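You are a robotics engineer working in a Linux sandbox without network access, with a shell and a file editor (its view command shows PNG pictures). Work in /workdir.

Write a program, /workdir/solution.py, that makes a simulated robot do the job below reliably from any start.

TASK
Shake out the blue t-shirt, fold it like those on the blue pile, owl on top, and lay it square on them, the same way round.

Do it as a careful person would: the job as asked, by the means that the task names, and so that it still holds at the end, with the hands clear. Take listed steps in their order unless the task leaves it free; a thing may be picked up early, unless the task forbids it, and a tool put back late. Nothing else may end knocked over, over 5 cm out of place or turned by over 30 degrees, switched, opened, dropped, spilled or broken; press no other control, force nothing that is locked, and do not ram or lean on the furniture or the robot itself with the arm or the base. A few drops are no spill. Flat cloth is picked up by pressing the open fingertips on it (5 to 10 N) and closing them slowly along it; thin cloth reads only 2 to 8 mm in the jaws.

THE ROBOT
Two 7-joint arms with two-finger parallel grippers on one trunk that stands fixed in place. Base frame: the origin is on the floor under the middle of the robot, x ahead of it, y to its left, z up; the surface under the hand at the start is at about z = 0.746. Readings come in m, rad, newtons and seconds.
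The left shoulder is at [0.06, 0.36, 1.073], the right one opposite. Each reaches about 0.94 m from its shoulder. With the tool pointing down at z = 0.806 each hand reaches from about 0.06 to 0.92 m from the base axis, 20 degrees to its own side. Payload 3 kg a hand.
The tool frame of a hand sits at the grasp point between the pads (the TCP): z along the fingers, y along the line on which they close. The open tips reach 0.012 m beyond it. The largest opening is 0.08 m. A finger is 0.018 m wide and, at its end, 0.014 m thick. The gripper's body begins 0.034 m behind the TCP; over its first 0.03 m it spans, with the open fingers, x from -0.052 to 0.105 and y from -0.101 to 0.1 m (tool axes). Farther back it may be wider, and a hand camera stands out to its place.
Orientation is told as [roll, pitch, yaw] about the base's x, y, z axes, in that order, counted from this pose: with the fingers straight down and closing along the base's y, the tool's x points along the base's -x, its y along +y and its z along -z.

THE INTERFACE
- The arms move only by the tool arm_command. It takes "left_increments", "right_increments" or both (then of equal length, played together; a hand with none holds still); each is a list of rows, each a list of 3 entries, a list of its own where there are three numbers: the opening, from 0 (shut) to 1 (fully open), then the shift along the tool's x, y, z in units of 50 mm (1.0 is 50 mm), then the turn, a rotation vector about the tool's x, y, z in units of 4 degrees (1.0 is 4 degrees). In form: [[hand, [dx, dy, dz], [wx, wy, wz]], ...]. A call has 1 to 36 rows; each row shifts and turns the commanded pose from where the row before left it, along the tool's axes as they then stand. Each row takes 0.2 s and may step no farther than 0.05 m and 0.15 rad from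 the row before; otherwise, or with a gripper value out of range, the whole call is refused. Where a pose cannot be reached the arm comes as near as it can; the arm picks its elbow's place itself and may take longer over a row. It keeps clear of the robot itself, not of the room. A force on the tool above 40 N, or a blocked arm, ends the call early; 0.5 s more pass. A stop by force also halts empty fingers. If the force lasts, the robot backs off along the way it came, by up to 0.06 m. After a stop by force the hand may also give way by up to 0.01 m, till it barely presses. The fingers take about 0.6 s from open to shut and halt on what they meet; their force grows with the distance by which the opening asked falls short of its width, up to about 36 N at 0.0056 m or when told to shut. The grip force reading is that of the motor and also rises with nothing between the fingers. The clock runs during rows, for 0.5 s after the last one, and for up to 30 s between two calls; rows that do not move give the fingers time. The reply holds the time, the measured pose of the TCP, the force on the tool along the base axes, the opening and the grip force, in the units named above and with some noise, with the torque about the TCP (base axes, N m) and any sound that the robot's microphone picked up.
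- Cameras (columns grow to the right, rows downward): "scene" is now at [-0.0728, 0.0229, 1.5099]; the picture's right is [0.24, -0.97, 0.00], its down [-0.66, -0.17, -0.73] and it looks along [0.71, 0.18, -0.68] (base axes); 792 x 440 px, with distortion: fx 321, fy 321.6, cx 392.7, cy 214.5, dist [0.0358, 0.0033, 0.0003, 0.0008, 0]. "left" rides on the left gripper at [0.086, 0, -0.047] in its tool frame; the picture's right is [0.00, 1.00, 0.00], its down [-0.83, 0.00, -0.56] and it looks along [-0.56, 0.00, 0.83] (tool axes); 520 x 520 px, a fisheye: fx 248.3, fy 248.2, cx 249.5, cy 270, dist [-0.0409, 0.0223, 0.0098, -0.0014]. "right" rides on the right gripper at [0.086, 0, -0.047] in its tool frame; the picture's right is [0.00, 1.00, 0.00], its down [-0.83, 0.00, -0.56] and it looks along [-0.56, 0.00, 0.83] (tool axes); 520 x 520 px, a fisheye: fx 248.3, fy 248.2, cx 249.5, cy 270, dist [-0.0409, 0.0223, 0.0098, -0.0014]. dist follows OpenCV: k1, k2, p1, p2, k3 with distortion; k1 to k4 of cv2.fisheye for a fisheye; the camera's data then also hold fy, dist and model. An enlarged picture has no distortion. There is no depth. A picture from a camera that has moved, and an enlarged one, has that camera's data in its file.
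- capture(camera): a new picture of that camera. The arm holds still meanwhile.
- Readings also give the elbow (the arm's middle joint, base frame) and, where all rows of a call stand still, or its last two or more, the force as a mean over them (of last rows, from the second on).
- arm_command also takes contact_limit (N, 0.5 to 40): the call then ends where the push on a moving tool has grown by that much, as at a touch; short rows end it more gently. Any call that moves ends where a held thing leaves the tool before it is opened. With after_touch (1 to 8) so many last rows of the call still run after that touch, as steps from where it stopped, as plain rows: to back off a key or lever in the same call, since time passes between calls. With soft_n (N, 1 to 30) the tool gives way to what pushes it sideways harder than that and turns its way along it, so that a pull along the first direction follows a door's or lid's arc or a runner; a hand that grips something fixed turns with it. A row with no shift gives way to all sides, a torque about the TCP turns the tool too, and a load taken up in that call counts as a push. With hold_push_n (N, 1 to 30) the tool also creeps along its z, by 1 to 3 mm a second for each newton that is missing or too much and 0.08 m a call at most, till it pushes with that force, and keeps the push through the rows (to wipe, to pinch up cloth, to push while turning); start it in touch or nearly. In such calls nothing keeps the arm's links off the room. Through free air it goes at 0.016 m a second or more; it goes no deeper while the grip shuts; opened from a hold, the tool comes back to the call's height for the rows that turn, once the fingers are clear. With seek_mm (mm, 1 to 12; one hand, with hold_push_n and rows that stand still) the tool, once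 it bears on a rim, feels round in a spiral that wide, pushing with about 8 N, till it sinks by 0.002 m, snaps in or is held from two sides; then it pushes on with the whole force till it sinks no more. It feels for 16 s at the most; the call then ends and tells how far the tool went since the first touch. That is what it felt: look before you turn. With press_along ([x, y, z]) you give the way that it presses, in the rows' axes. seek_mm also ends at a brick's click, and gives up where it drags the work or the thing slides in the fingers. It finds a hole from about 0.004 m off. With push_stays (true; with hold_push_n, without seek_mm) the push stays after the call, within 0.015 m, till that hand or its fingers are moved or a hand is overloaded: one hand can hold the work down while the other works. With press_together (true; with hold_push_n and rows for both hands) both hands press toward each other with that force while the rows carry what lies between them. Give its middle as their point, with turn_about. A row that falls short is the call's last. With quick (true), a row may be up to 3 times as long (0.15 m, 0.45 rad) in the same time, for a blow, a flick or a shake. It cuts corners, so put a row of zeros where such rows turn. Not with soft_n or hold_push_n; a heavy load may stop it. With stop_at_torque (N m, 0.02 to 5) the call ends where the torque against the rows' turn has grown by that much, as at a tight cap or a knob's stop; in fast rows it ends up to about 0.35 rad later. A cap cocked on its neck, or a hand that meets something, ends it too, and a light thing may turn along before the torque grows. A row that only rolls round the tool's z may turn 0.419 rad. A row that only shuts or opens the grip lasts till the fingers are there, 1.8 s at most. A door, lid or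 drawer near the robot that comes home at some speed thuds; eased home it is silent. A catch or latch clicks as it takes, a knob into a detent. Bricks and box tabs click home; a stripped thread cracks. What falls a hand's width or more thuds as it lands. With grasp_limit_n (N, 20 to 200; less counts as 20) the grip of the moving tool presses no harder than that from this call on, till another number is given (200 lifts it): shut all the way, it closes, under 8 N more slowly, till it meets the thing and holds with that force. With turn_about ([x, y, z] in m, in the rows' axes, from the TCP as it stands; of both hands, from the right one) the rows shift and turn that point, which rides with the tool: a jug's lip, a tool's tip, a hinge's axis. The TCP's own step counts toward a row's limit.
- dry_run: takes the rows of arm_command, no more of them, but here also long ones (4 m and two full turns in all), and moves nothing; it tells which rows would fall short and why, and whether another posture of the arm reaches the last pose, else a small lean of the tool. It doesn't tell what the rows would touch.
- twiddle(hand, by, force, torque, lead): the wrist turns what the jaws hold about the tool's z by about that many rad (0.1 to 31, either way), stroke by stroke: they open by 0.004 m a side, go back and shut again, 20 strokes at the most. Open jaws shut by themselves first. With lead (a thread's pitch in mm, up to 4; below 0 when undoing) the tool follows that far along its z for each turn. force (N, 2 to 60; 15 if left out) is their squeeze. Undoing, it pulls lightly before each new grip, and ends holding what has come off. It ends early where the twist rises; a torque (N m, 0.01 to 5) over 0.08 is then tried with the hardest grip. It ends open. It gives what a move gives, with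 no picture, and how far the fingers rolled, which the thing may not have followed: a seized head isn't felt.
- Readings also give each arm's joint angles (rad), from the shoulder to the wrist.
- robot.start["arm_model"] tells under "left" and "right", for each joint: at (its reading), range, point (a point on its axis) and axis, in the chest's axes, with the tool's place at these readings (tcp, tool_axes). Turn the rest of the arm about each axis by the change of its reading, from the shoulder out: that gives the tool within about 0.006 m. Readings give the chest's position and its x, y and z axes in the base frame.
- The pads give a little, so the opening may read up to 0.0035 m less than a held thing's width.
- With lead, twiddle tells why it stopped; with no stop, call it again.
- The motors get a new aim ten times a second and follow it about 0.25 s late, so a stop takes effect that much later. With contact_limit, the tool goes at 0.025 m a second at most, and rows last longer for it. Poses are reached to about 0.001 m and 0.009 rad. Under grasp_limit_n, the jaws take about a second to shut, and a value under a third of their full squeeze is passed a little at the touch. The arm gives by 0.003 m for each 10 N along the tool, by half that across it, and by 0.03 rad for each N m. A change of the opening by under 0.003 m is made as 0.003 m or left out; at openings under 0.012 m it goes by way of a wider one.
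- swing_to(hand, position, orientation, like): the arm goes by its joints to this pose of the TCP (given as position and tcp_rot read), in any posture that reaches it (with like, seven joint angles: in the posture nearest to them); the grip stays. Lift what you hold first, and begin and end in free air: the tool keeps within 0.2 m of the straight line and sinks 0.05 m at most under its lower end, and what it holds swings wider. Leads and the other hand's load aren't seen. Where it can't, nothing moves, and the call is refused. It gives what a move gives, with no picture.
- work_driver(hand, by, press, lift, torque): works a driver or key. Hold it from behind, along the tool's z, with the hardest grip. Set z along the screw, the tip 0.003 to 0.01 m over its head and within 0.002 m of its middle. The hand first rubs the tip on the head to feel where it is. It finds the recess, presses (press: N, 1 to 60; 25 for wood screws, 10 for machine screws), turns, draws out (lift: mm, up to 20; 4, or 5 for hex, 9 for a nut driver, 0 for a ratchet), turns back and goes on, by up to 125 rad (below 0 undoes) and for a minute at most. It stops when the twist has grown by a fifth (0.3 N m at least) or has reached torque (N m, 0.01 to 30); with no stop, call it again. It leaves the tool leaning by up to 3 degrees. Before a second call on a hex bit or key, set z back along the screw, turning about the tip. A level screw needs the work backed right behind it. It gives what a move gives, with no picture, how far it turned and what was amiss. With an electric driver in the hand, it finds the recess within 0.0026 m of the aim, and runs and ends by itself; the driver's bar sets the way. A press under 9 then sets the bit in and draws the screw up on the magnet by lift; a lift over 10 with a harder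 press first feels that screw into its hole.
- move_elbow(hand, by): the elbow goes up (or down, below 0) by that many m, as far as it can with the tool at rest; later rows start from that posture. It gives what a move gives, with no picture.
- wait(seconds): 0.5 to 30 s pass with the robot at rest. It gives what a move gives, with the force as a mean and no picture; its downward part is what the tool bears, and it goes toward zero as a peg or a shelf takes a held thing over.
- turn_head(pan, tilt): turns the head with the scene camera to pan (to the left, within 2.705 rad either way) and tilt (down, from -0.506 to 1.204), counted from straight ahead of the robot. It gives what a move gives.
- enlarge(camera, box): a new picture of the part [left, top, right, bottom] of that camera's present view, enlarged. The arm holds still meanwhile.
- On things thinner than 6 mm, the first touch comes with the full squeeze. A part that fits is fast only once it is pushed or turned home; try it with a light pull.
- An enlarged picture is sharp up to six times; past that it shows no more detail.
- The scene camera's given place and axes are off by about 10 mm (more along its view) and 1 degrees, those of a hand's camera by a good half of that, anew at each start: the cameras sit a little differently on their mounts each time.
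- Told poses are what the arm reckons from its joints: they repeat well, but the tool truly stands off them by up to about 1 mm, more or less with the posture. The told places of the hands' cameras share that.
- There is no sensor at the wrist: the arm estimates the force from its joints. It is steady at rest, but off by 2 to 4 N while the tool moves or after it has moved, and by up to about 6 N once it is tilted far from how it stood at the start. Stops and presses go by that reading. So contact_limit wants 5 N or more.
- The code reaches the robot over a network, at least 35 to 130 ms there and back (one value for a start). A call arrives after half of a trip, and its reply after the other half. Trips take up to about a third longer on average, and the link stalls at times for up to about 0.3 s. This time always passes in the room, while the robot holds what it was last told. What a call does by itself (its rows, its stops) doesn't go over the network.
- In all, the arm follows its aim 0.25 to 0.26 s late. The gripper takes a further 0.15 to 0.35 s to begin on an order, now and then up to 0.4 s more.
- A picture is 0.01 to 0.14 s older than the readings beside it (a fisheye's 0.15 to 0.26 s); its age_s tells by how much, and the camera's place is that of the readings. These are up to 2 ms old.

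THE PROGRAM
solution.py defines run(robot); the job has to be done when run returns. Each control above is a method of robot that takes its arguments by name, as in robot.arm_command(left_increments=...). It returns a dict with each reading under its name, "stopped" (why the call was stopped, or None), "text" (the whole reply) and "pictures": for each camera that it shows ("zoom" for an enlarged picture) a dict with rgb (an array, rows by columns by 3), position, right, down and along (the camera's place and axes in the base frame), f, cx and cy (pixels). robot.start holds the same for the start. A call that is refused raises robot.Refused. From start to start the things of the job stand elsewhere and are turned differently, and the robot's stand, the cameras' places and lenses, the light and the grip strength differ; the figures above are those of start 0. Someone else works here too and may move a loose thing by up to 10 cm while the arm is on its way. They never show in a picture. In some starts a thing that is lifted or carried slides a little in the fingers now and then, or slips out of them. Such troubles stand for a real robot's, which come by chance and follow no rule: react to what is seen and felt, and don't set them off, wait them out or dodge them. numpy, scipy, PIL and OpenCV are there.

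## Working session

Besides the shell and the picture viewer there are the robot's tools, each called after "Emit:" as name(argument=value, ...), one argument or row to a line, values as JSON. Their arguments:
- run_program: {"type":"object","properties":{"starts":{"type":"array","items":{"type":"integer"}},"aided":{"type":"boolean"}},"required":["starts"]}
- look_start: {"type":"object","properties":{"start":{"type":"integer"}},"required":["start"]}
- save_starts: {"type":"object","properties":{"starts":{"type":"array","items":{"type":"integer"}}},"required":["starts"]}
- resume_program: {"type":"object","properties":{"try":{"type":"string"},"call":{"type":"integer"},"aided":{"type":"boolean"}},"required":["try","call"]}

Start 0 reads:
time: 0.0
left_position: [0.4141, 0.3089, 1.0143]
left_tcp_rot: [-0.002, 0.002, 0.005]
left_force: [0.0, 0.0, 0.0]
left_wrist_torque: [0.0, 0.0, 0.0]
left_grip_width: 0.0799
left_grasp_force: 0.0
left_joint angles: [0.082, -0.52, 0.063, 2.742, 0.04, 0.923, 0.115]
left_elbow: [-0.0258, 0.3621, 1.388]
right_position: [0.611, -0.1229, 1.005]
right_tcp_rot: [0.0, 0.0, 0.0]
right_force: [0.0, 0.0, 0.0]
right_wrist_torque: [0.0, 0.0, 0.0]
right_grip_width: 0.0799
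right_grasp_force: 0.2
right_joint angles: [0.339, 0.22, 0.073, 1.958, -0.019, 0.963, 0.419]
right_elbow: [0.1989, -0.305, 1.3632]
chest position: [-0.0, 0.0002, 1.0729]
chest axes: [[1.0, 0.0004, 0.0], [-0.0004, 1.0, 0.0], [0.0, 0.0, 1.0]]
head pan, tilt: [0.246, 0.749]
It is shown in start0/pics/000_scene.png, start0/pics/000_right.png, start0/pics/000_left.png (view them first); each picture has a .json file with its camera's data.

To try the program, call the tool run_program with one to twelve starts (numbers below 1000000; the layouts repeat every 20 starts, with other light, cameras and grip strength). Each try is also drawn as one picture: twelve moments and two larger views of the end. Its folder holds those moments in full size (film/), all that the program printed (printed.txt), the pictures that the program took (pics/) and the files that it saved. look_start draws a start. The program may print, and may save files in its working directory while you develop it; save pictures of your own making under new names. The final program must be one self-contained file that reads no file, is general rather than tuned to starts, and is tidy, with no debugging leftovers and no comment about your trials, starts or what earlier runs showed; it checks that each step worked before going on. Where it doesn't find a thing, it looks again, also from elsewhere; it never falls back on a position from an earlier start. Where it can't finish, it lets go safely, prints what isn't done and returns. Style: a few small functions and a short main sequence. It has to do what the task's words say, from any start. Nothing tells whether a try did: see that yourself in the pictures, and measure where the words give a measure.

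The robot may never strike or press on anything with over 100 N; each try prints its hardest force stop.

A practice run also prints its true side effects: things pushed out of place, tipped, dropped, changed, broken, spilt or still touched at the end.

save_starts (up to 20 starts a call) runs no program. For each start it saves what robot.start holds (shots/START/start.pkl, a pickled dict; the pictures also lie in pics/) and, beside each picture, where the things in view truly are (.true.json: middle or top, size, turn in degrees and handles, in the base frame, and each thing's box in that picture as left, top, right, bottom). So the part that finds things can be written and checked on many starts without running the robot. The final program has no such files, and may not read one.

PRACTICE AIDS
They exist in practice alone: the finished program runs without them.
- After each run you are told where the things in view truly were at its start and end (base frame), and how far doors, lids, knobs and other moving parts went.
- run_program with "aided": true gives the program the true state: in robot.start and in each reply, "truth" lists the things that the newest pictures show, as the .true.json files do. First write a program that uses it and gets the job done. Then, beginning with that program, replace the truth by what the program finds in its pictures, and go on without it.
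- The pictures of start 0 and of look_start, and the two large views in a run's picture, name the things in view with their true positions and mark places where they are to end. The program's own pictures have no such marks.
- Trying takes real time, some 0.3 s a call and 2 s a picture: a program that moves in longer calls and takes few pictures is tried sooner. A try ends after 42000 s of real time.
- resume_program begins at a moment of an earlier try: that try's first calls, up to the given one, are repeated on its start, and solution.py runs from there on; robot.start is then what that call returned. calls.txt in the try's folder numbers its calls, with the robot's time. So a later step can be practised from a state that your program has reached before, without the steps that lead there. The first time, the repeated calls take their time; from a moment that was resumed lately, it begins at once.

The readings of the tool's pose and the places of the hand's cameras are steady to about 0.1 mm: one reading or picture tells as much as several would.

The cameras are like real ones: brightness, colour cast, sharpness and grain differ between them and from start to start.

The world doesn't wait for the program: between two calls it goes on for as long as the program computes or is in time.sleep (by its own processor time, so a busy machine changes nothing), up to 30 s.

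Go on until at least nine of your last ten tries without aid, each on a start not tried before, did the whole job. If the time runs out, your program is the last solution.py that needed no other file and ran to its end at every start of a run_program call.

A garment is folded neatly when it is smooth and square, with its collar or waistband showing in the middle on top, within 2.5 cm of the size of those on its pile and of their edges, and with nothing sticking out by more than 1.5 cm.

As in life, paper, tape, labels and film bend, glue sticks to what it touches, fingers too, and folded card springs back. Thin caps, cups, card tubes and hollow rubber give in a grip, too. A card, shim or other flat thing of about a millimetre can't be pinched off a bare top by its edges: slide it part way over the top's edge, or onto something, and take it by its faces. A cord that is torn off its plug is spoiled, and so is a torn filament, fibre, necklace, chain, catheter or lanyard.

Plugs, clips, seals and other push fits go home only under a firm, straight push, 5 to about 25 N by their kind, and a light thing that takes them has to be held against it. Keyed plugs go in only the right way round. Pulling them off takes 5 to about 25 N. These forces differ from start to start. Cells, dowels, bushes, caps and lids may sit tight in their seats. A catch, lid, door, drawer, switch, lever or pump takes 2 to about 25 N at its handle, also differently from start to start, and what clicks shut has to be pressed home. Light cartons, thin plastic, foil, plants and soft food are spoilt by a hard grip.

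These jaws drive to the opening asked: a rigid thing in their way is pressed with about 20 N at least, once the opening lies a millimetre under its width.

```bash
cd /workdir; ls -laR . | head -50; cat start0/pics/*.json; nproc; free -g; python3 -V; pip list 2>/dev/null
```

```text
.:
total 16
drwxr-xr-x  4 agent agent 4096 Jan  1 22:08 .
drwxr-xr-x 22 root  root  4096 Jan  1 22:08 ..
drwxr-xr-x  2 agent agent 4096 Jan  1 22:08 pics
drwxr-xr-x  3 agent agent 4096 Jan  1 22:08 start0

./pics:
total 8
drwxr-xr-x 2 agent agent 4096 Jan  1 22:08 .
drwxr-xr-x 4 agent agent 4096 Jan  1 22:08 ..

./start0:
total 12
drwxr-xr-x 3 agent agent 4096 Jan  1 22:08 .
drwxr-xr-x 4 agent agent 4096 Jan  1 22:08 ..
drwxr-xr-x 2 agent agent 4096 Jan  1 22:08 pics

./start0/pics:
total 1316
drwxr-xr-x 2 agent agent   4096 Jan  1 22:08 .
drwxr-xr-x 3 agent agent   4096 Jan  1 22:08 ..
-rw-r--r-- 1 agent agent    272 Jan  1  1970 000_left.json
-rw-r--r-- 1 agent agent 363018 Jan  1  1970 000_left.png
-rw-r--r-- 1 agent agent    275 Jan  1  1970 000_right.json
-rw-r--r-- 1 agent agent 423918 Jan  1  1970 000_right.png
-rw-r--r-- 1 agent agent    276 Jan  1  1970 000_scene.json
-rw-r--r-- 1 agent agent 533850 Jan  1  1970 000_scene.png
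{"position": [0.3276, 0.3077, 1.0619], "right": [-0.0041, 1.0, -0.002], "down": [0.8287, 0.0045, 0.5597], "along": [0.5597, 0.0006, -0.8287], "f": 248.3, "cx": 249.5, "cy": 270.0, "fy": 248.2, "dist": [-0.0409, 0.0223, 0.0098, -0.0014], "model": "fisheye", "age_s": 0.216}{"position": [0.5231, -0.1225, 1.0532], "right": [-0.0001, 1.0, -0.0008], "down": [0.8274, 0.0005, 0.5617], "along": [0.5617, -0.0005, -0.8274], "f": 248.3, "cx": 249.5, "cy": 270.0, "fy": 248.2, "dist": [-0.0409, 0.0223, 0.0098, -0.0014], "model": "fisheye", "age_s": 0.177}{"position": [-0.0728, 0.0229, 1.5099], "right": [0.2445, -0.9697, 0.0], "down": [-0.6595, -0.1663, -0.7331], "along": [0.7109, 0.1792, -0.6801], "f": 321.0, "cx": 392.7, "cy": 214.5, "fy": 321.6, "dist": [0.0358, 0.0033, 0.0003, 0.0008, 0], "model": "radial", "age_s": 0.032}2
               total        used        free      shared  buff/cache   available
Mem:               3           0           3           0           0           3
Swap:              0           0           0
Python 3.13.15
```

View /workdir/start0/pics/000_scene.png

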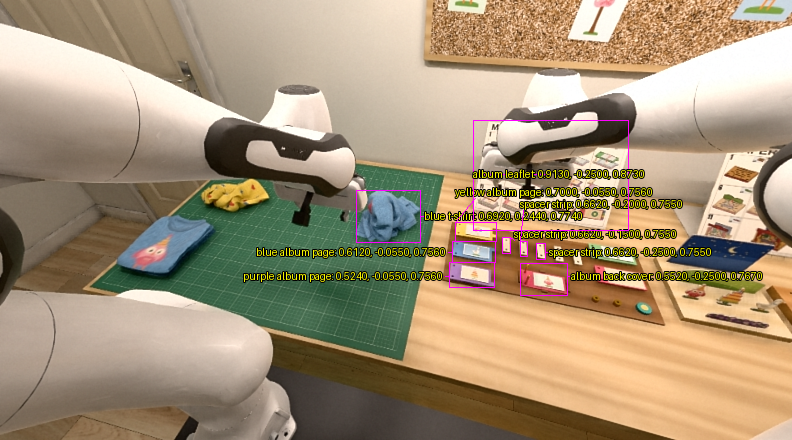

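View /workdir/start0/pics/000_right.png

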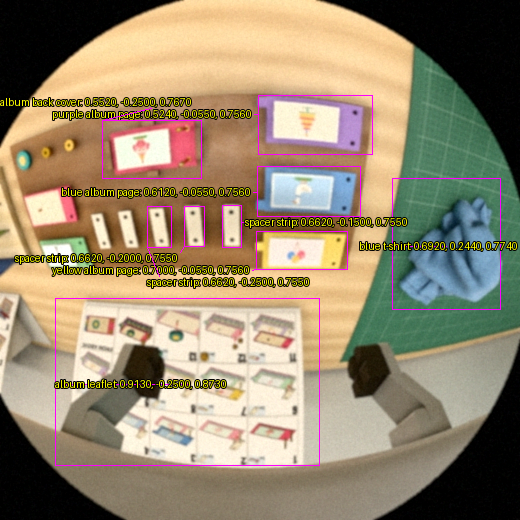

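View /workdir/start0/pics/000_left.png

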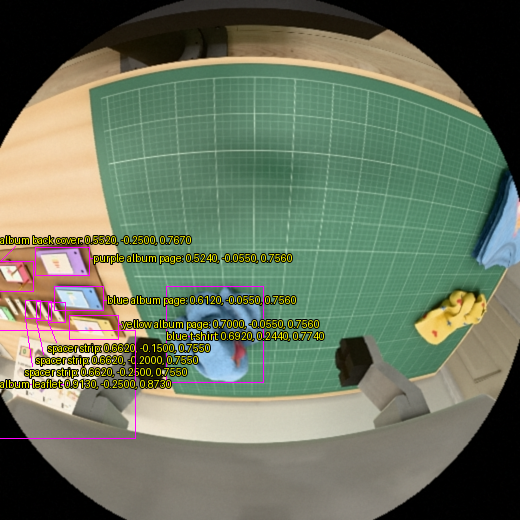

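Emit:
save_starts(
  starts=[0,1,2,3,4,5,6,7,8,9,10,11,12,13,14,15,16,17,18,19],
)

```text
shots/0: start.pkl, pics/000_scene.true.json, pics/000_right.true.json, pics/000_left.true.json
shots/1: start.pkl, pics/000_scene.true.json, pics/000_right.true.json, pics/000_left.true.json
shots/2: start.pkl, pics/000_scene.true.json, pics/000_right.true.json, pics/000_left.true.json
shots/3: start.pkl, pics/000_scene.true.json, pics/000_right.true.json, pics/000_left.true.json
shots/4: start.pkl, pics/000_scene.true.json, pics/000_right.true.json, pics/000_left.true.json
shots/5: start.pkl, pics/000_scene.true.json, pics/000_right.true.json, pics/000_left.true.json
shots/6: start.pkl, pics/000_scene.true.json, pics/000_right.true.json, pics/000_left.true.json
shots/7: start.pkl, pics/000_scene.true.json, pics/000_right.true.json, pics/000_left.true.json
shots/8: start.pkl, pics/000_scene.true.json, pics/000_right.true.json, pics/000_left.true.json
shots/9: start.pkl, pics/000_scene.true.json, pics/000_right.true.json, pics/000_left.true.json
shots/10: start.pkl, pics/000_scene.true.json, pics/000_right.true.json, pics/000_left.true.json
shots/11: start.pkl, pics/000_scene.true.json, pics/000_right.true.json, pics/000_left.true.json
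shots/12: start.pkl, pics/000_scene.true.json, pics/000_right.true.json, pics/000_left.true.json
shots/13: start.pkl, pics/000_scene.true.json, pics/000_right.true.json, pics/000_left.true.json
shots/14: start.pkl, pics/000_scene.true.json, pics/000_right.true.json, pics/000_left.true.json
shots/15: start.pkl, pics/000_scene.true.json, pics/000_right.true.json, pics/000_left.true.json
shots/16: start.pkl, pics/000_scene.true.json, pics/000_right.true.json, pics/000_left.true.json
shots/17: start.pkl, pics/000_scene.true.json, pics/000_right.true.json, pics/000_left.true.json
shots/18: start.pkl, pics/000_scene.true.json, pics/000_right.true.json, pics/000_left.true.json
shots/19: start.pkl, pics/000_scene.true.json, pics/000_right.true.json, pics/000_left.true.json
```

```bash
cd /workdir; ls -R shots | head -40; python3 -c "
import numpy, scipy, cv2, PIL; print(numpy.__version__, scipy.__version__, cv2.__version__, PIL.__version__)"; python3 -c "import matplotlib"; python3 -c "import mujoco"; which gcc g++ cc clang
```

```text
shots:
0
1
10
11
12
13
14
15
16
17
18
19
2
3
4
5
6
7
8
9

shots/0:
pics
start.pkl

shots/0/pics:
000_left.json
000_left.png
000_left.true.json
000_right.json
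000_right.png
000_right.true.json
000_scene.json
000_scene.png
000_scene.true.json

shots/1:
pics
start.pkl
2.3.5 1.16.1 4.12.0 12.3.0Traceback (most recent call last):
  File "<string>", line 1, in <module>
    import matplotlib
ModuleNotFoundError: No module named 'matplotlib'
which: no gcc in (/usr/local/sbin:/usr/local/bin:/usr/sbin:/usr/bin:/sbin:/bin)
which: no g++ in (/usr/local/sbin:/usr/local/bin:/usr/sbin:/usr/bin:/sbin:/bin)
which: no cc in (/usr/local/sbin:/usr/local/bin:/usr/sbin:/usr/bin:/sbin:/bin)
which: no clang in (/usr/local/sbin:/usr/local/bin:/usr/sbin:/usr/bin:/sbin:/bin)
```

```bash
cd /workdir; cat shots/0/pics/000_scene.true.json; echo; python3 -c "
import pickle,pprint
d=pickle.load(open('shots/0/start.pkl','rb'))
for k,v in d.items():
    if k=='pictures':
        for c,p in v.items(): print(c,{a:(b if a!='rgb' else b.shape) for a,b in p.items()})
    else: print(k,':',v)
"
mkdir -p v; python3 -c "
import cv2,numpy as np
for g in range(4):
    ims=[cv2.imread(f'shots/{i}/pics/000_scene.png') for i in range(g*6,min(g*6+6,20))]
    print([i.shape for i in ims])
    ims=[cv2.resize(i,(792,440)) for i in ims]
    while len(ims)<6: ims.append(ims[0]*0)
    cv2.imwrite(f'v/s{g}.png',np.vstack([np.hstack(ims[r*2:r*2+2]) for r in range(3)]))
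"
```

```text
{"time_s": 0.0, "things": [{"name": "blue t-shirt", "centre": [0.692, 0.244, 0.774], "corners": [[0.582, 0.271, 0.746], [0.765, 0.14, 0.75], [0.798, 0.223, 0.744], [0.6, 0.325, 0.745]], "top_z": 0.853, "own_corners": [[0.616, 0.222, 0.743], [0.684, 0.246, 0.743], [0.762, 0.159, 0.743], [0.621, 0.307, 0.743]], "lies_open": 0.2, "neck": [0.779, 0.241, 0.747], "box": [356, 190, 420, 242]}, {"name": "spacer strip", "centre": [0.662, -0.15, 0.755], "size": [0.02, 0.058, 0.004], "yaw": -90.0, "tilt": 0, "foot_top_z": [0.753, 0.757], "box": [502, 237, 510, 253]}, {"name": "blue album page", "centre": [0.612, -0.055, 0.756], "size": [0.126, 0.058, 0.006], "yaw": -90.0, "tilt": 0, "foot_top_z": [0.753, 0.759], "box": [452, 241, 495, 262]}, {"name": "spacer strip", "centre": [0.662, -0.2, 0.755], "size": [0.02, 0.058, 0.004], "yaw": -90.0, "tilt": 0, "foot_top_z": [0.753, 0.757], "box": [520, 241, 527, 256]}, {"name": "purple album page", "centre": [0.524, -0.055, 0.756], "size": [0.126, 0.058, 0.006], "yaw": -90.0, "tilt": 0, "foot_top_z": [0.753, 0.759], "box": [449, 262, 494, 287]}, {"name": "yellow album page", "centre": [0.7, -0.055, 0.756], "size": [0.126, 0.058, 0.006], "yaw": -90.0, "tilt": 0, "foot_top_z": [0.753, 0.759], "box": [455, 222, 496, 241]}, {"name": "spacer strip", "centre": [0.662, -0.25, 0.755], "size": [0.02, 0.058, 0.004], "yaw": -90.0, "tilt": 0, "foot_top_z": [0.753, 0.757], "box": [536, 243, 545, 259]}, {"name": "album back cover", "centre": [0.552, -0.25, 0.767], "size": [0.116, 0.058, 0.041], "yaw": -90.0, "tilt": 0, "foot_top_z": [0.746, 0.787], "box": [520, 263, 567, 295]}, {"name": "album leaflet", "centre": [0.913, -0.25, 0.873], "size": [0.42, 0.193, 0.265], "yaw": -90.0, "tilt": 0, "foot_top_z": [0.74, 1.005], "box": [473, 120, 628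, 230]}]}
stopped : None
text : time: 0.0
left_position: [0.4141, 0.3089, 1.0143]
left_tcp_rot: [-0.002, 0.002, 0.005]
left_force: [0.0, 0.0, 0.0]
left_wrist_torque: [0.0, 0.0, 0.0]
left_grip_width: 0.0799
left_grasp_force: 0.0
left_joint angles: [0.082, -0.52, 0.063, 2.742, 0.04, 0.923, 0.115]
left_elbow: [-0.0258, 0.3621, 1.388]
right_position: [0.611, -0.1229, 1.005]
right_tcp_rot: [0.0, 0.0, 0.0]
right_force: [0.0, 0.0, 0.0]
right_wrist_torque: [0.0, 0.0, 0.0]
right_grip_width: 0.0799
right_grasp_force: 0.2
right_joint angles: [0.339, 0.22, 0.073, 1.958, -0.019, 0.963, 0.419]
right_elbow: [0.1989, -0.305, 1.3632]
chest position: [-0.0, 0.0002, 1.0729]
chest axes: [[1.0, 0.0004, 0.0], [-0.0004, 1.0, 0.0], [0.0, 0.0, 1.0]]
head pan, tilt: [0.246, 0.749]
time : 0.0
left_position : [0.4141, 0.3089, 1.0143]
left_tcp_rot : [-0.002, 0.002, 0.005]
left_force : [0.0, 0.0, 0.0]
left_wrist_torque : [0.0, 0.0, 0.0]
left_grip_width : 0.0799
left_grasp_force : 0.0
left_joint angles : [0.082, -0.52, 0.063, 2.742, 0.04, 0.923, 0.115]
left_elbow : [-0.0258, 0.3621, 1.388]
right_position : [0.611, -0.1229, 1.005]
right_tcp_rot : [0.0, 0.0, 0.0]
right_force : [0.0, 0.0, 0.0]
right_wrist_torque : [0.0, 0.0, 0.0]
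right_grip_width : 0.0799
right_grasp_force : 0.2
right_joint angles : [0.339, 0.22, 0.073, 1.958, -0.019, 0.963, 0.419]
right_elbow : [0.1989, -0.305, 1.3632]
chest position : [-0.0, 0.0002, 1.0729]
chest axes : [[1.0, 0.0004, 0.0], [-0.0004, 1.0, 0.0], [0.0, 0.0, 1.0]]
head pan, tilt : [0.246, 0.749]
scene {'position': array([-0.0728,  0.0229,  1.5099]), 'right': array([ 0.2445, -0.9697,  0.    ]), 'down': array([-0.6595, -0.1663, -0.7331]), 'along': array([ 0.7109,  0.1792, -0.6801]), 'f': 321.0, 'cx': 392.7, 'cy': 214.5, 'fy': 321.6, 'dist': array([0.0358, 0.0033, 0.0003, 0.0008, 0.    ]), 'model': 'radial', 'age_s': 0.032, 'rgb': (440, 792, 3)}
right {'position': array([ 0.5231, -0.1225,  1.0532]), 'right': array([-1.e-04,  1.e+00, -8.e-04]), 'down': array([8.274e-01, 5.000e-04, 5.617e-01]), 'along': array([ 5.617e-01, -5.000e-04, -8.274e-01]), 'f': 248.3, 'cx': 249.5, 'cy': 270.0, 'fy': 248.2, 'dist': array([-0.0409,  0.0223,  0.0098, -0.0014]), 'model': 'fisheye', 'age_s': 0.177, 'rgb': (520, 520, 3)}
left {'position': array([0.3276, 0.3077, 1.0619]), 'right': array([-0.0041,  1.    , -0.002 ]), 'down': array([0.8287, 0.0045, 0.5597]), 'along': array([ 5.597e-01,  6.000e-04, -8.287e-01]), 'f': 248.3, 'cx': 249.5, 'cy': 270.0, 'fy': 248.2, 'dist': array([-0.0409,  0.0223,  0.0098, -0.0014]), 'model': 'fisheye', 'age_s': 0.216, 'rgb': (520, 520, 3)}
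arm_model : {'left': {'at': [0.08168, -0.52063, 0.06283, 2.74104, 0.04084, 0.92293, 0.11537], 'range': [[-2.86234, 2.86234], [-1.72788, 1.72788], [-2.86234, 2.86234], [0.10472, 3.03687], [-2.86234, 2.86234], [-0.57596, 3.12414], [-3.64774, 2.07694]], 'point': [[0.06, 0.36, 0.0], [0.06, 0.36, 0.0], [-0.0967, 0.3728, 0.2741], [-0.0259, 0.3618, 0.3151], [0.3271, 0.3188, 0.1483], [0.3271, 0.3188, 0.1483], [0.4143, 0.3089, 0.0411]], 'axis': [[0.0, 0.0, -1.0], [0.0816, 0.9967, 0.0], [0.4958, -0.0406, -0.8675], [0.1356, 0.9903, 0.0312], [-0.791, 0.0893, 0.6052], [0.1111, 0.9938, -0.0014], [0.0023, 0.0011, 1.0]], 'slides': [False, False, False, False, False, False, False], 'tcp': [0.414, 0.3087, -0.0589], 'tool_axes': [[-1.0, -0.0041, 0.0023], [-0.0041, 1.0, -0.0011], [-0.0023, -0.0011, -1.0]]}, 'right': {'at': [0.3379, 0.22026, 0.07261, 1.95861, -0.01937, 0.96325, 0.4194], 'range': [[-2.86234, 2.86234], [-1.72788, 1.72788], [-2.86234, 2.86234], [0.10472, 3.03687], [-2.86234, 2.86234], [-0.57596, 3.12414], [-3.64774, 2.07694]], 'point': [[0.06, -0.36, 0.0], [0.06, -0.36, 0.0], [0.1251, -0.3371, 0.3084], [0.1989, -0.3049, 0.2904], [0.5305, -0.1587, 0.139], [0.5305, -0.1587, 0.139], [0.6109, -0.1228, 0.032]], 'axis': [[0.0, 0.0, 1.0], [-0.3314, 0.9435, 0.0], [0.2061, 0.0724, 0.9759], [-0.3973, 0.9176, 0.0158], [0.7499, 0.3346, -0.5707], [-0.4075, 0.9132, -0.0001], [0.0001, 0.0, -1.0]], 'slides': [False, False, False, False, False, False, False], 'tcp': [0.6109, -0.1228, -0.068], 'tool_axes': [[-1.0, -0.0003, -0.0001], [-0.0003, 1.0, 0.0], [0.0001, 0.0, -1.0]]}}
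[(440, 792, 3), (440, 792, 3), (440, 792, 3), (440, 792, 3), (440, 792, 3), (440, 792, 3)]
[(440, 792, 3), (440, 792, 3), (440, 792, 3), (440, 792, 3), (440, 792, 3), (440, 792, 3)]
[(440, 792, 3), (440, 792, 3), (440, 792, 3), (440, 792, 3), (440, 792, 3), (440, 792, 3)]
[(440, 792, 3), (440, 792, 3)]
```

View /workdir/v/s0.png

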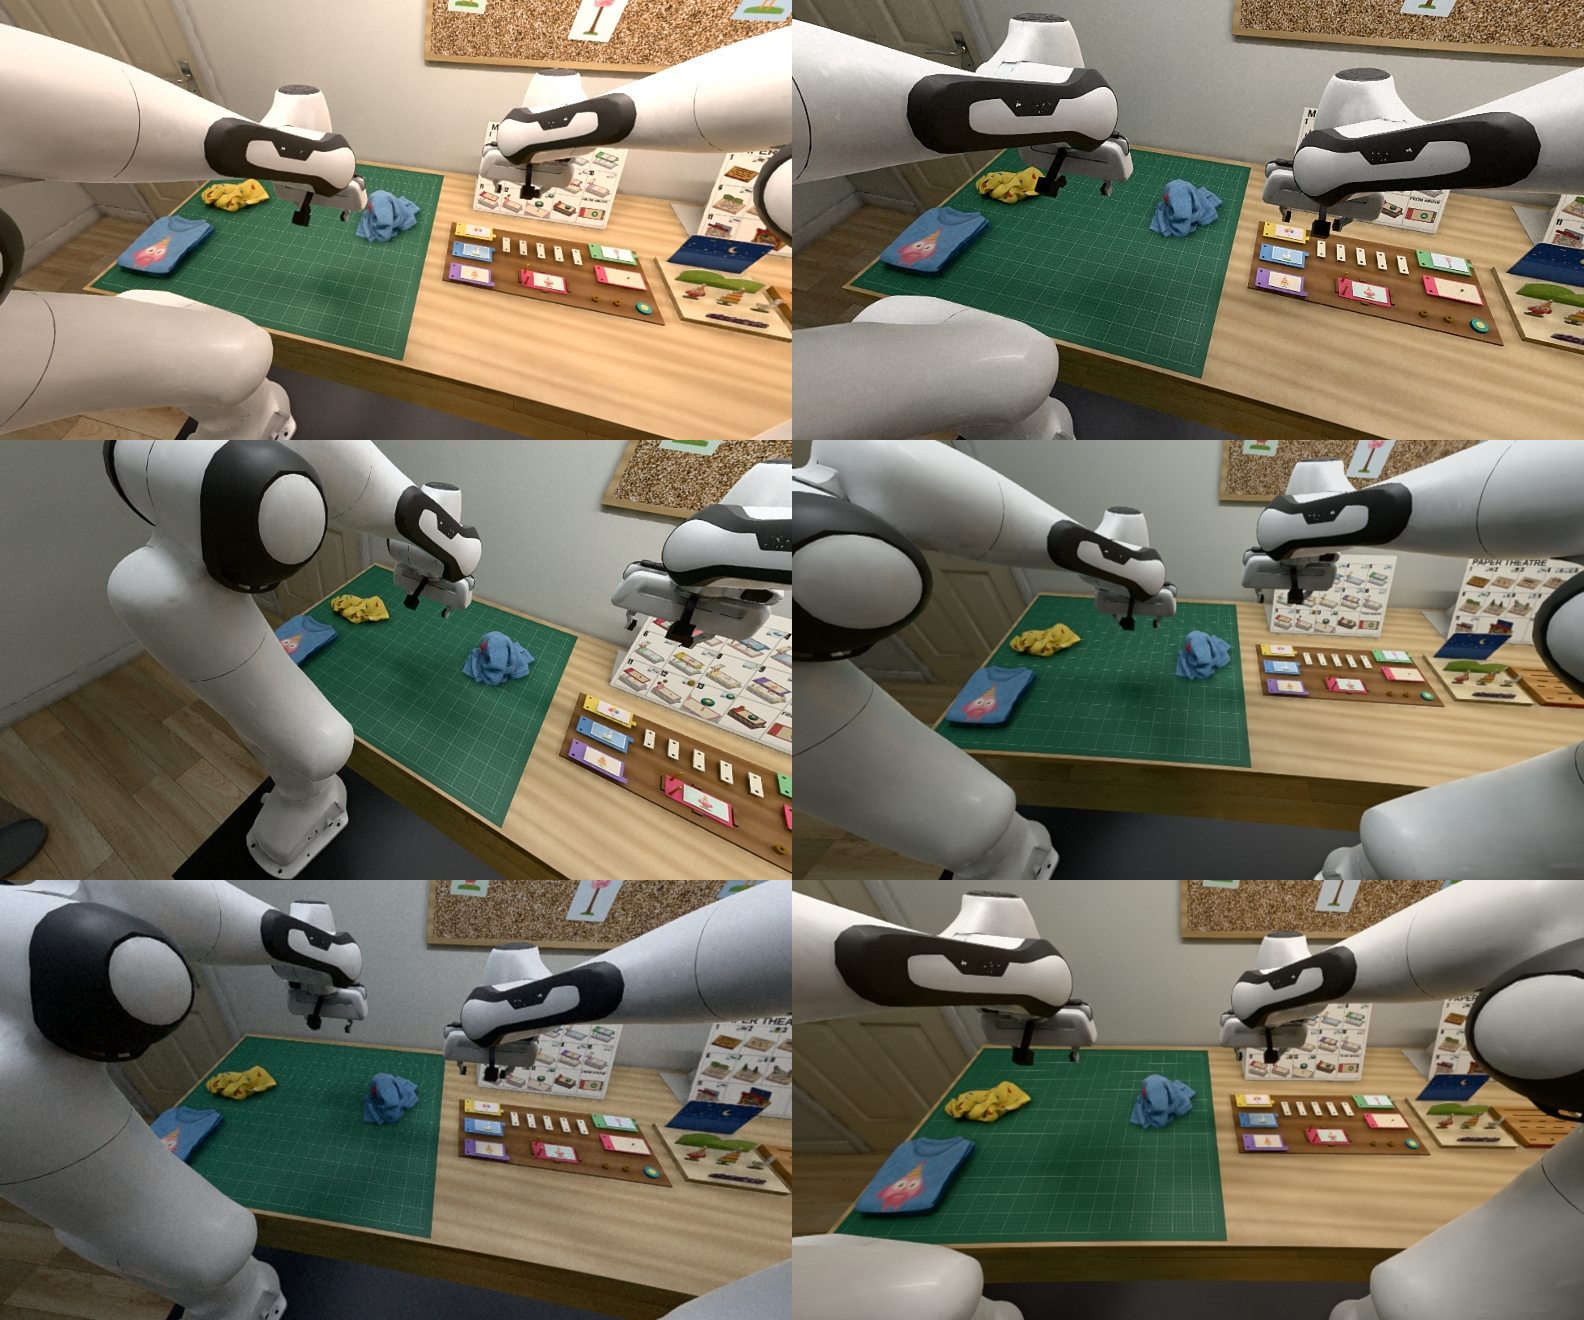

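View /workdir/v/s1.png

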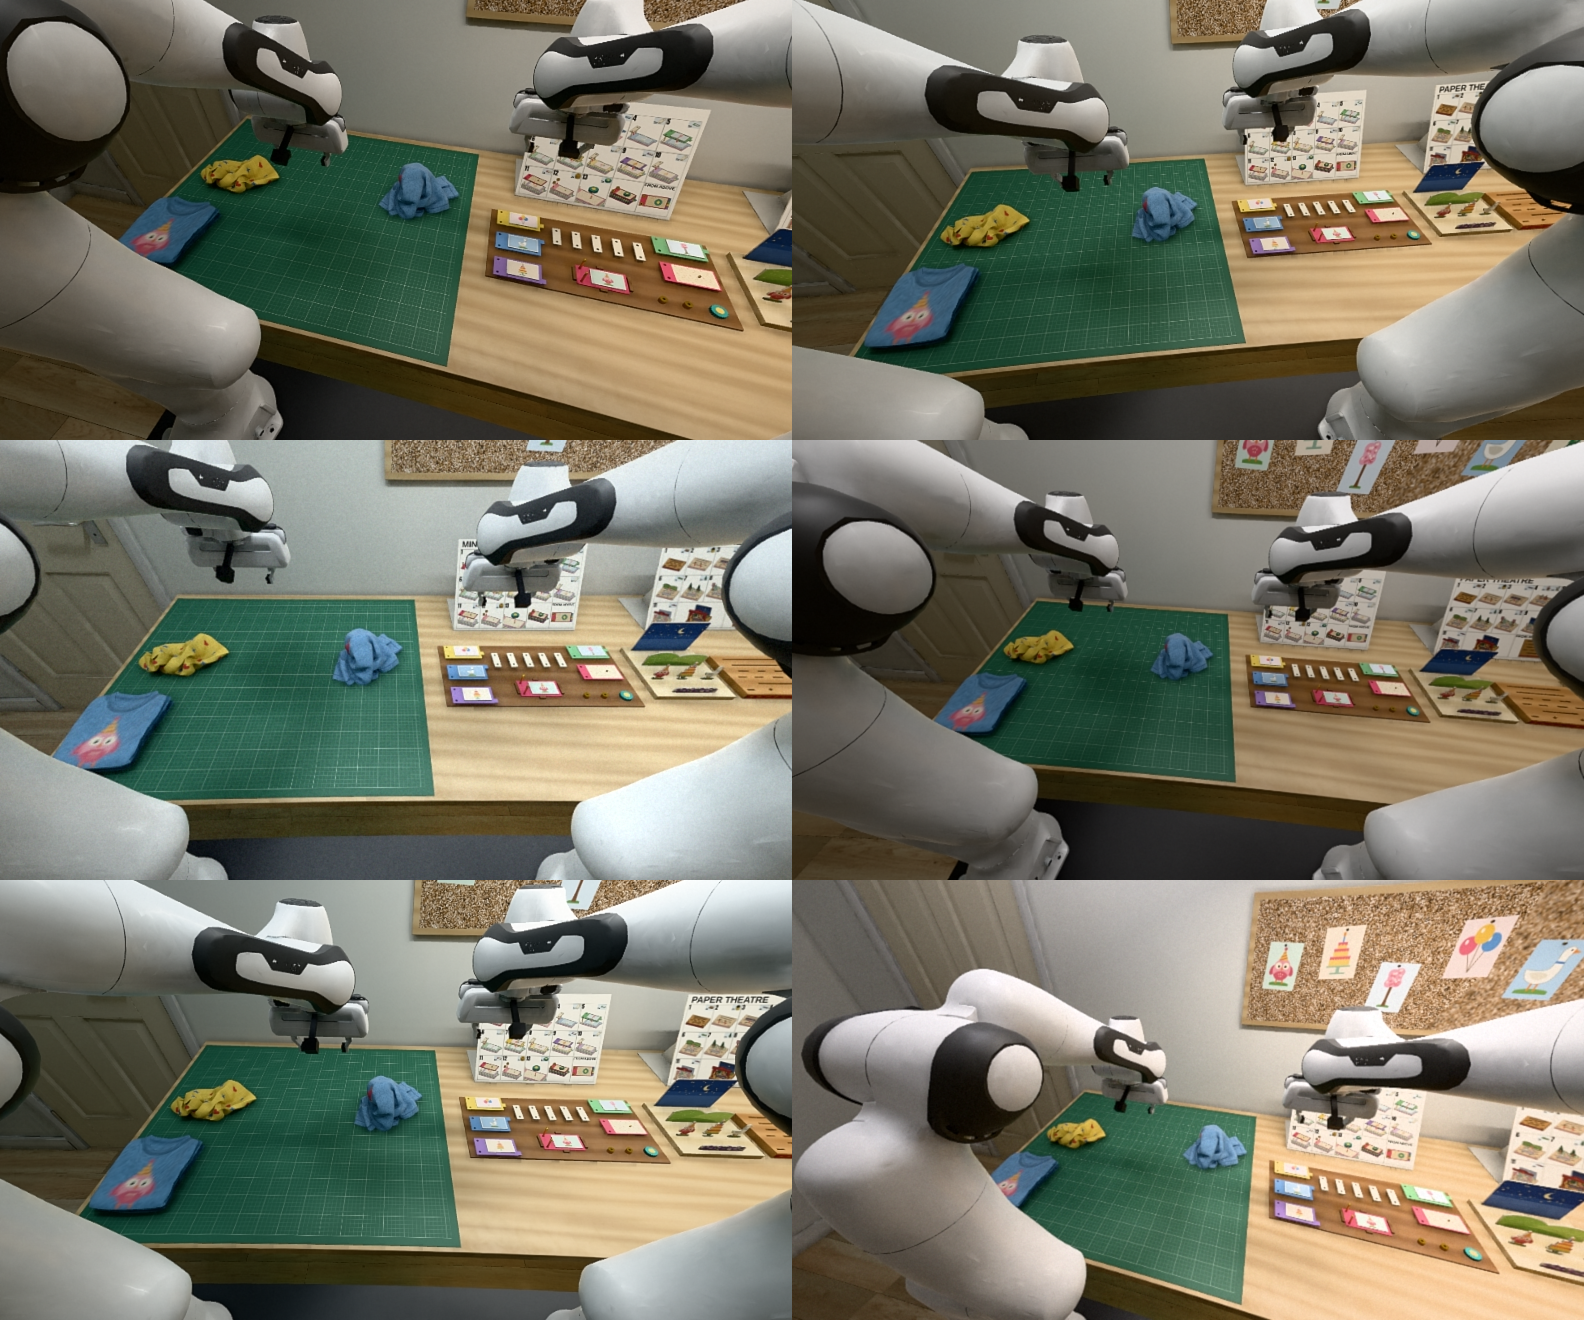

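View /workdir/v/s2.png

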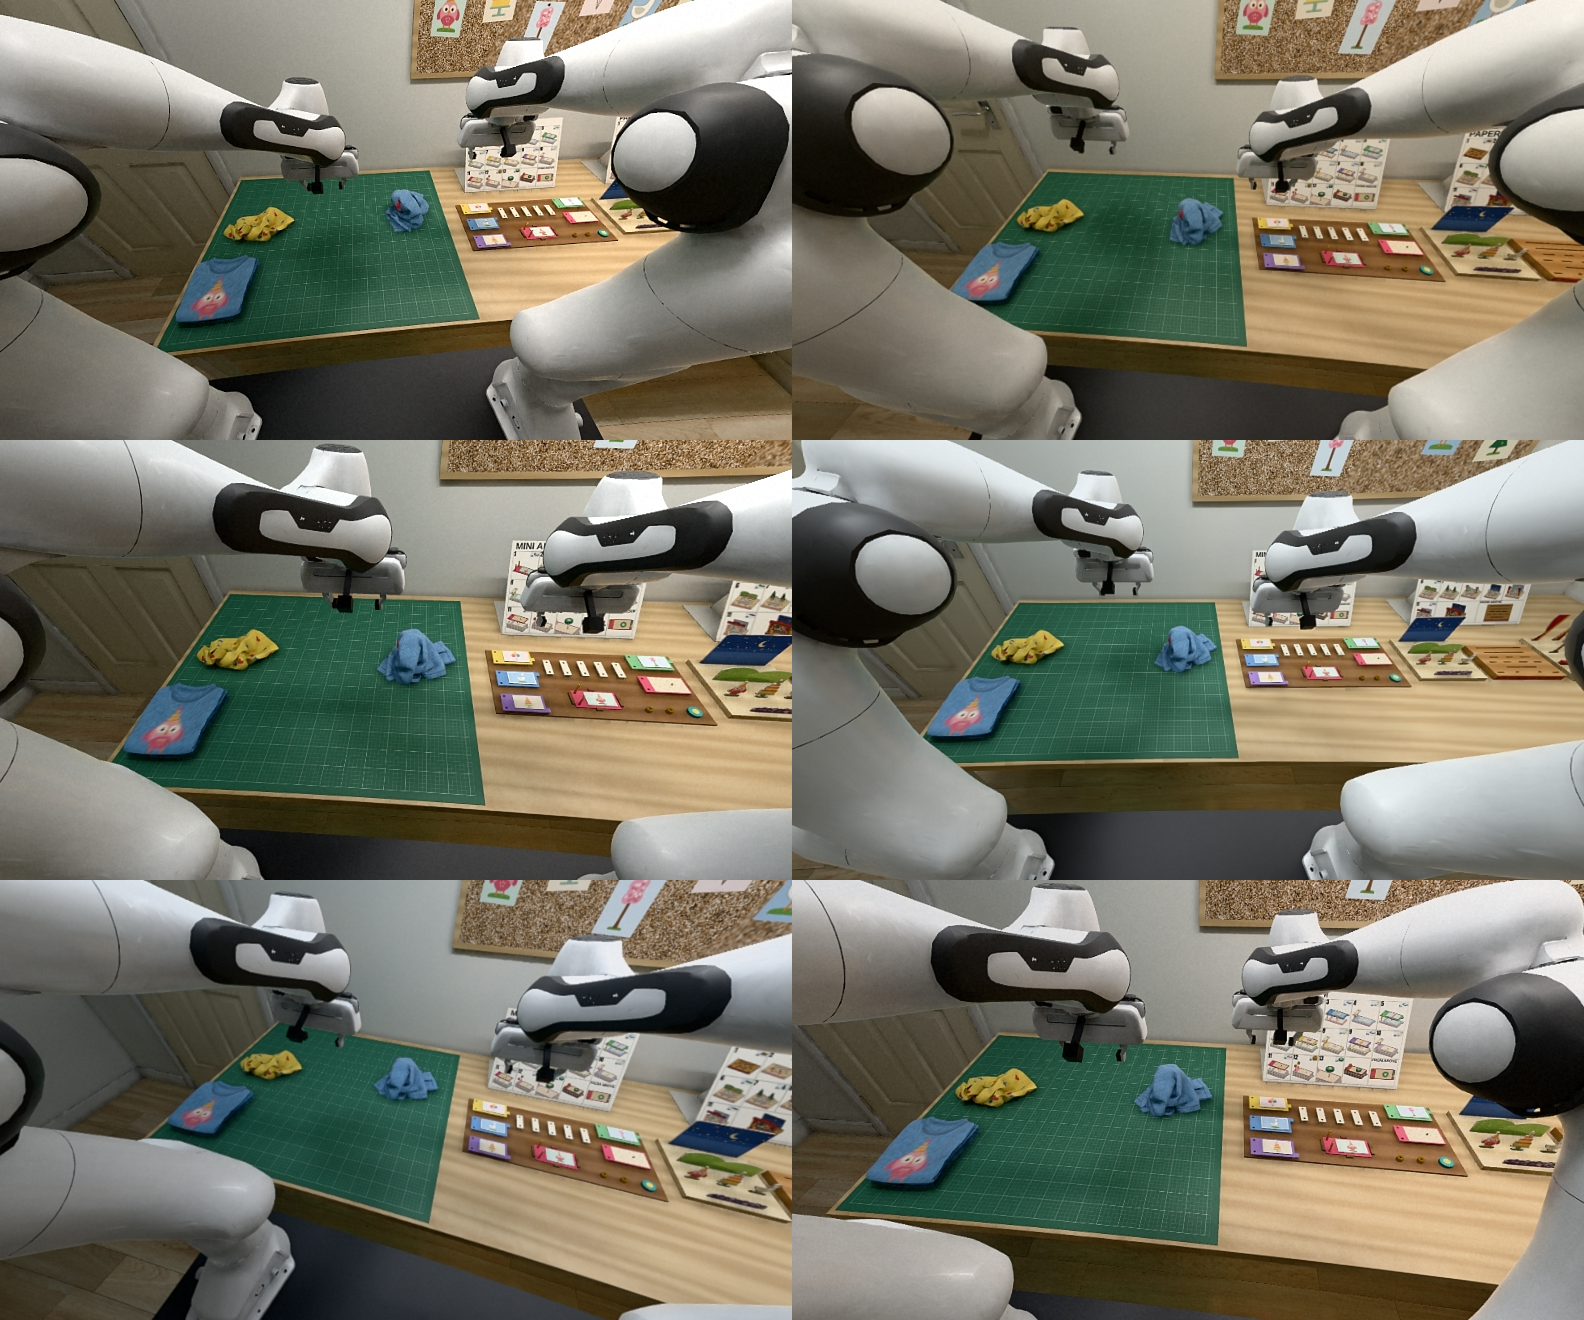

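```bash
cd /workdir; python3 -c "
import json,pickle,numpy as np
for i in range(20):
    d=pickle.load(open(f'shots/{i}/start.pkl','rb'))
    names={}
    for c in ['scene','left','right']:
        for t in json.load(open(f'shots/{i}/pics/000_{c}.true.json'))['things']: names[t['name']]=t
    t=names['blue t-shirt']
    print(i,t['centre'],t['top_z'],t['neck'],t['own_corners'],t['lies_open'])
    print('   ',d['left_position'],d['right_position'],d['chest position'],d['pictures']['scene']['position'],d['pictures']['scene']['f'],d['pictures']['left']['f'],d['head pan, tilt'],[(n,names[n]['centre'],names[n].get('yaw')) for n in names if n in('album leaflet',)], [n for n in names if 'album' not in n and 'spacer' not in n])
"
```

```text
0 [0.692, 0.244, 0.774] 0.853 [0.779, 0.241, 0.747] [[0.616, 0.222, 0.743], [0.684, 0.246, 0.743], [0.762, 0.159, 0.743], [0.621, 0.307, 0.743]] 0.2
    [0.4141, 0.3089, 1.0143] [0.611, -0.1229, 1.005] [-0.0, 0.0002, 1.0729] [-0.0728  0.0229  1.5099] 321.0 248.3 [0.246, 0.749] [('album leaflet', [0.913, -0.25, 0.873], -90.0)] ['blue t-shirt']
1 [0.709, 0.25, 0.774] 0.853 [0.796, 0.246, 0.747] [[0.632, 0.228, 0.743], [0.701, 0.252, 0.743], [0.779, 0.164, 0.743], [0.638, 0.313, 0.743]] 0.2
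    [0.3958, 0.3608, 1.0774] [0.4803, -0.0687, 1.0156] [-0.0, 0.0001, 1.0731] [-0.0737  0.0262  1.5099] 362.1 248.3 [0.283, 0.749] [] ['blue t-shirt']
2 [0.707, 0.176, 0.774] 0.853 [0.794, 0.177, 0.747] [[0.632, 0.15, 0.743], [0.7, 0.178, 0.743], [0.782, 0.095, 0.743], [0.633, 0.235, 0.743]] 0.21
    [0.5222, 0.3471, 1.0162] [0.599, -0.1085, 1.0939] [0.0001, -0.0002, 1.0731] [-0.0868  0.0518  1.5081] 320.9 248.3 [0.592, 0.766] [] ['blue t-shirt']
3 [0.691, -0.021, 0.774] 0.853 [0.777, -0.031, 0.747] [[0.613, -0.038, 0.743], [0.683, -0.019, 0.743], [0.754, -0.112, 0.743], [0.625, 0.047, 0.743]] 0.2
    [0.5417, 0.1569, 1.0164] [0.5456, -0.1981, 1.1069] [0.0001, -0.0, 1.0729] [-0.0719  0.0065  1.5068] 299.1 248.3 [0.07, 0.78] [] ['blue t-shirt']
4 [0.684, 0.168, 0.774] 0.853 [0.77, 0.178, 0.747] [[0.612, 0.134, 0.743], [0.677, 0.169, 0.743], [0.767, 0.095, 0.743], [0.605, 0.219, 0.743]] 0.2
    [0.6123, 0.3067, 1.0708] [0.5341, -0.0951, 1.0293] [-0.0001, -0.0, 1.0729] [-0.0718  0.0164  1.5091] 307.0 248.3 [0.176, 0.756] [] ['blue t-shirt']
5 [0.683, 0.06, 0.774] 0.853 [0.767, 0.04, 0.747] [[0.604, 0.054, 0.743], [0.676, 0.064, 0.743], [0.735, -0.037, 0.743], [0.626, 0.136, 0.743]] 0.21
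    [0.4729, 0.266, 1.1026] [0.5863, -0.1989, 1.0235] [-0.0001, 0.0001, 1.073] [-7.1400e-02 -1.3000e-03  1.5074e+00] 315.3 248.3 [-0.014, 0.775] [] ['blue t-shirt']
6 [0.728, 0.149, 0.774] 0.853 [0.809, 0.118, 0.747] [[0.649, 0.153, 0.743], [0.722, 0.154, 0.743], [0.767, 0.046, 0.743], [0.682, 0.232, 0.743]] 0.21
    [0.5125, 0.3749, 1.0103] [0.6204, -0.1492, 1.051] [0.0, -0.0001, 1.0732] [-0.0745  0.0218  1.5066] 363.1 248.3 [0.239, 0.782] [('album leaflet', [0.913, -0.35, 0.873], -90.0)] ['blue t-shirt']
7 [0.676, 0.016, 0.774] 0.853 [0.76, -0.008, 0.747] [[0.597, 0.012, 0.743], [0.669, 0.019, 0.743], [0.724, -0.084, 0.743], [0.622, 0.093, 0.743]] 0.2
    [0.4963, 0.1738, 1.0598] [0.5751, -0.2384, 1.0914] [0.0001, -0.0, 1.073] [-0.0723 -0.009   1.5066] 327.2 248.3 [-0.098, 0.782] [] ['blue t-shirt']
8 [0.668, 0.059, 0.774] 0.853 [0.752, 0.039, 0.747] [[0.589, 0.053, 0.743], [0.661, 0.063, 0.743], [0.719, -0.038, 0.743], [0.611, 0.135, 0.743]] 0.21
    [0.5997, 0.3079, 1.0873] [0.566, -0.2764, 1.0507] [0.0, 0.0, 1.0732] [-7.2200e-02 -1.0000e-04  1.5061e+00] 336.6 248.3 [0.0, 0.789] [('album leaflet', [0.913, -0.45, 0.873], -90.0)] ['blue t-shirt']
9 [0.676, 0.074, 0.774] 0.853 [0.757, 0.043, 0.747] [[0.597, 0.078, 0.743], [0.67, 0.079, 0.743], [0.715, -0.029, 0.743], [0.629, 0.156, 0.743]] 0.2
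    [0.5744, 0.3156, 1.0429] [0.5596, -0.2163, 1.0682] [0.0001, 0.0001, 1.0731] [-0.0718  0.0087  1.5074] 281.4 248.3 [0.094, 0.775] [] ['blue t-shirt', 'yellow napkin']
10 [0.679, 0.019, 0.774] 0.853 [0.763, -0.003, 0.747] [[0.6, 0.013, 0.743], [0.672, 0.022, 0.743], [0.73, -0.079, 0.743], [0.623, 0.095, 0.743]] 0.21
    [0.5382, 0.1554, 1.0836] [0.5728, -0.236, 1.1036] [-0.0, 0.0001, 1.0731] [-7.1000e-02  1.2000e-03  1.5079e+00] 330.5 248.3 [0.012, 0.768] [] ['blue t-shirt']
11 [0.724, 0.137, 0.774] 0.853 [0.8, 0.095, 0.747] [[0.646, 0.152, 0.743], [0.718, 0.142, 0.743], [0.748, 0.03, 0.743], [0.689, 0.225, 0.743]] 0.2
    [0.5648, 0.3632, 1.0303] [0.5524, -0.1539, 1.086] [0.0, 0.0001, 1.073] [-0.0655  0.0262  1.5272] 279.3 248.3 [0.26, 0.571] [] ['blue t-shirt']
12 [0.713, -0.16, 0.774] 0.853 [0.799, -0.147, 0.747] [[0.643, -0.196, 0.743], [0.705, -0.159, 0.743], [0.798, -0.23, 0.743], [0.632, -0.112, 0.743]] 0.2
    [0.5413, 0.1145, 1.0418] [0.5721, -0.3668, 1.1004] [0.0001, 0.0, 1.0731] [-0.0712 -0.0096  1.5085] 267.9 248.3 [-0.103, 0.763] [] ['blue t-shirt', 'yellow napkin']
13 [0.682, 0.049, 0.774] 0.853 [0.768, 0.039, 0.747] [[0.604, 0.032, 0.743], [0.674, 0.051, 0.743], [0.745, -0.041, 0.743], [0.616, 0.116, 0.743]] 0.2
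    [0.6111, 0.3264, 1.1022] [0.5829, -0.172, 1.0179] [0.0, 0.0001, 1.0729] [-0.0717  0.0084  1.5076] 272.5 248.3 [0.091, 0.771] [] ['blue t-shirt']
14 [0.669, 0.001, 0.774] 0.853 [0.741, -0.047, 0.747] [[0.592, 0.022, 0.743], [0.664, 0.007, 0.743], [0.684, -0.108, 0.743], [0.642, 0.092, 0.743]] 0.21
    [0.5026, 0.1316, 1.0943] [0.514, -0.3084, 1.053] [0.0001, -0.0002, 1.0729] [-0.0721  0.0063  1.5065] 339.8 248.3 [0.07, 0.784] [] ['blue t-shirt']
15 [0.706, -0.018, 0.774] 0.853 [0.784, -0.057, 0.747] [[0.627, -0.007, 0.743], [0.7, -0.013, 0.743], [0.735, -0.125, 0.743], [0.667, 0.068, 0.743]] 0.21
    [0.6309, 0.1672, 1.066] [0.4956, -0.2758, 1.0626] [-0.0001, -0.0, 1.073] [-7.0800e-02  2.0000e-04  1.5085e+00] 288.0 248.3 [0.003, 0.763] [] ['blue t-shirt']
16 [0.736, 0.172, 0.774] 0.853 [0.808, 0.123, 0.747] [[0.659, 0.193, 0.743], [0.731, 0.178, 0.743], [0.751, 0.063, 0.743], [0.709, 0.262, 0.743]] 0.2
    [0.4485, 0.3292, 1.1085] [0.5162, -0.1674, 1.0702] [-0.0, 0.0, 1.0732] [-0.0752  0.0253  1.5069] 285.2 248.3 [0.278, 0.78] [] ['blue t-shirt']
17 [0.756, 0.151, 0.774] 0.853 [0.826, 0.1, 0.747] [[0.68, 0.175, 0.743], [0.751, 0.156, 0.743], [0.767, 0.041, 0.743], [0.732, 0.242, 0.743]] 0.21
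    [0.4718, 0.2459, 1.1107] [0.6777, -0.116, 1.0296] [-0.0001, -0.0001, 1.0731] [-0.07    0.0094  1.5106] 357.4 248.3 [0.101, 0.742] [('album leaflet', [0.963, -0.35, 0.873], -90.0)] ['blue t-shirt']
18 [0.718, 0.1, 0.774] 0.853 [0.799, 0.07, 0.747] [[0.639, 0.103, 0.743], [0.711, 0.104, 0.743], [0.758, -0.003, 0.743], [0.67, 0.182, 0.743]] 0.21
    [0.5664, 0.3044, 1.0616] [0.6091, -0.2322, 1.1106] [0.0001, 0.0003, 1.0731] [-0.0734  0.0154  1.5063] 276.7 248.3 [0.168, 0.787] [('album leaflet', [0.913, -0.4, 0.873], -90.0)] ['blue t-shirt']
19 [0.665, 0.108, 0.774] 0.853 [0.737, 0.06, 0.747] [[0.588, 0.128, 0.743], [0.659, 0.113, 0.743], [0.681, -0.001, 0.743], [0.637, 0.198, 0.743]] 0.21
    [0.4975, 0.2229, 1.105] [0.5779, -0.1743, 1.0921] [-0.0001, -0.0001, 1.0729] [-0.0721  0.0018  1.5063] 316.3 248.3 [0.019, 0.787] [] ['blue t-shirt']
```

Emit:
look_start(
  start=2,
)

```text
time: 0.0
left_position: [0.5222, 0.3471, 1.0162]
left_tcp_rot: [0.0, 0.0, 0.0]
left_force: [0.0, 0.0, 0.0]
left_wrist_torque: [0.0, 0.0, 0.0]
left_grip_width: 0.08
left_grasp_force: 0.0
left_joint angles: [0.017, -0.183, 0.01, 2.429, 0.002, 0.895, 0.028]
left_elbow: [0.083, 0.359, 1.3991]
right_position: [0.599, -0.1085, 1.0939]
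right_tcp_rot: [0.0, 0.002, 0.0]
right_force: [0.0, 0.0, 0.0]
right_wrist_torque: [0.0, 0.0, 0.0]
right_grip_width: 0.08
right_grasp_force: 0.0
right_joint angles: [0.353, 0.126, 0.087, 1.85, -0.012, 1.168, 0.445]
right_elbow: [0.171, -0.311, 1.3758]
chest position: [0.0001, -0.0002, 1.0731]
chest axes: [[1.0, 0.0004, 0.0], [-0.0004, 1.0, 0.0], [0.0, 0.0, 1.0]]
head pan, tilt: [0.592, 0.766]
pictures: runs/002_start2/pics/000_scene.png, runs/002_start2/pics/000_right.png, runs/002_start2/pics/000_left.png
```

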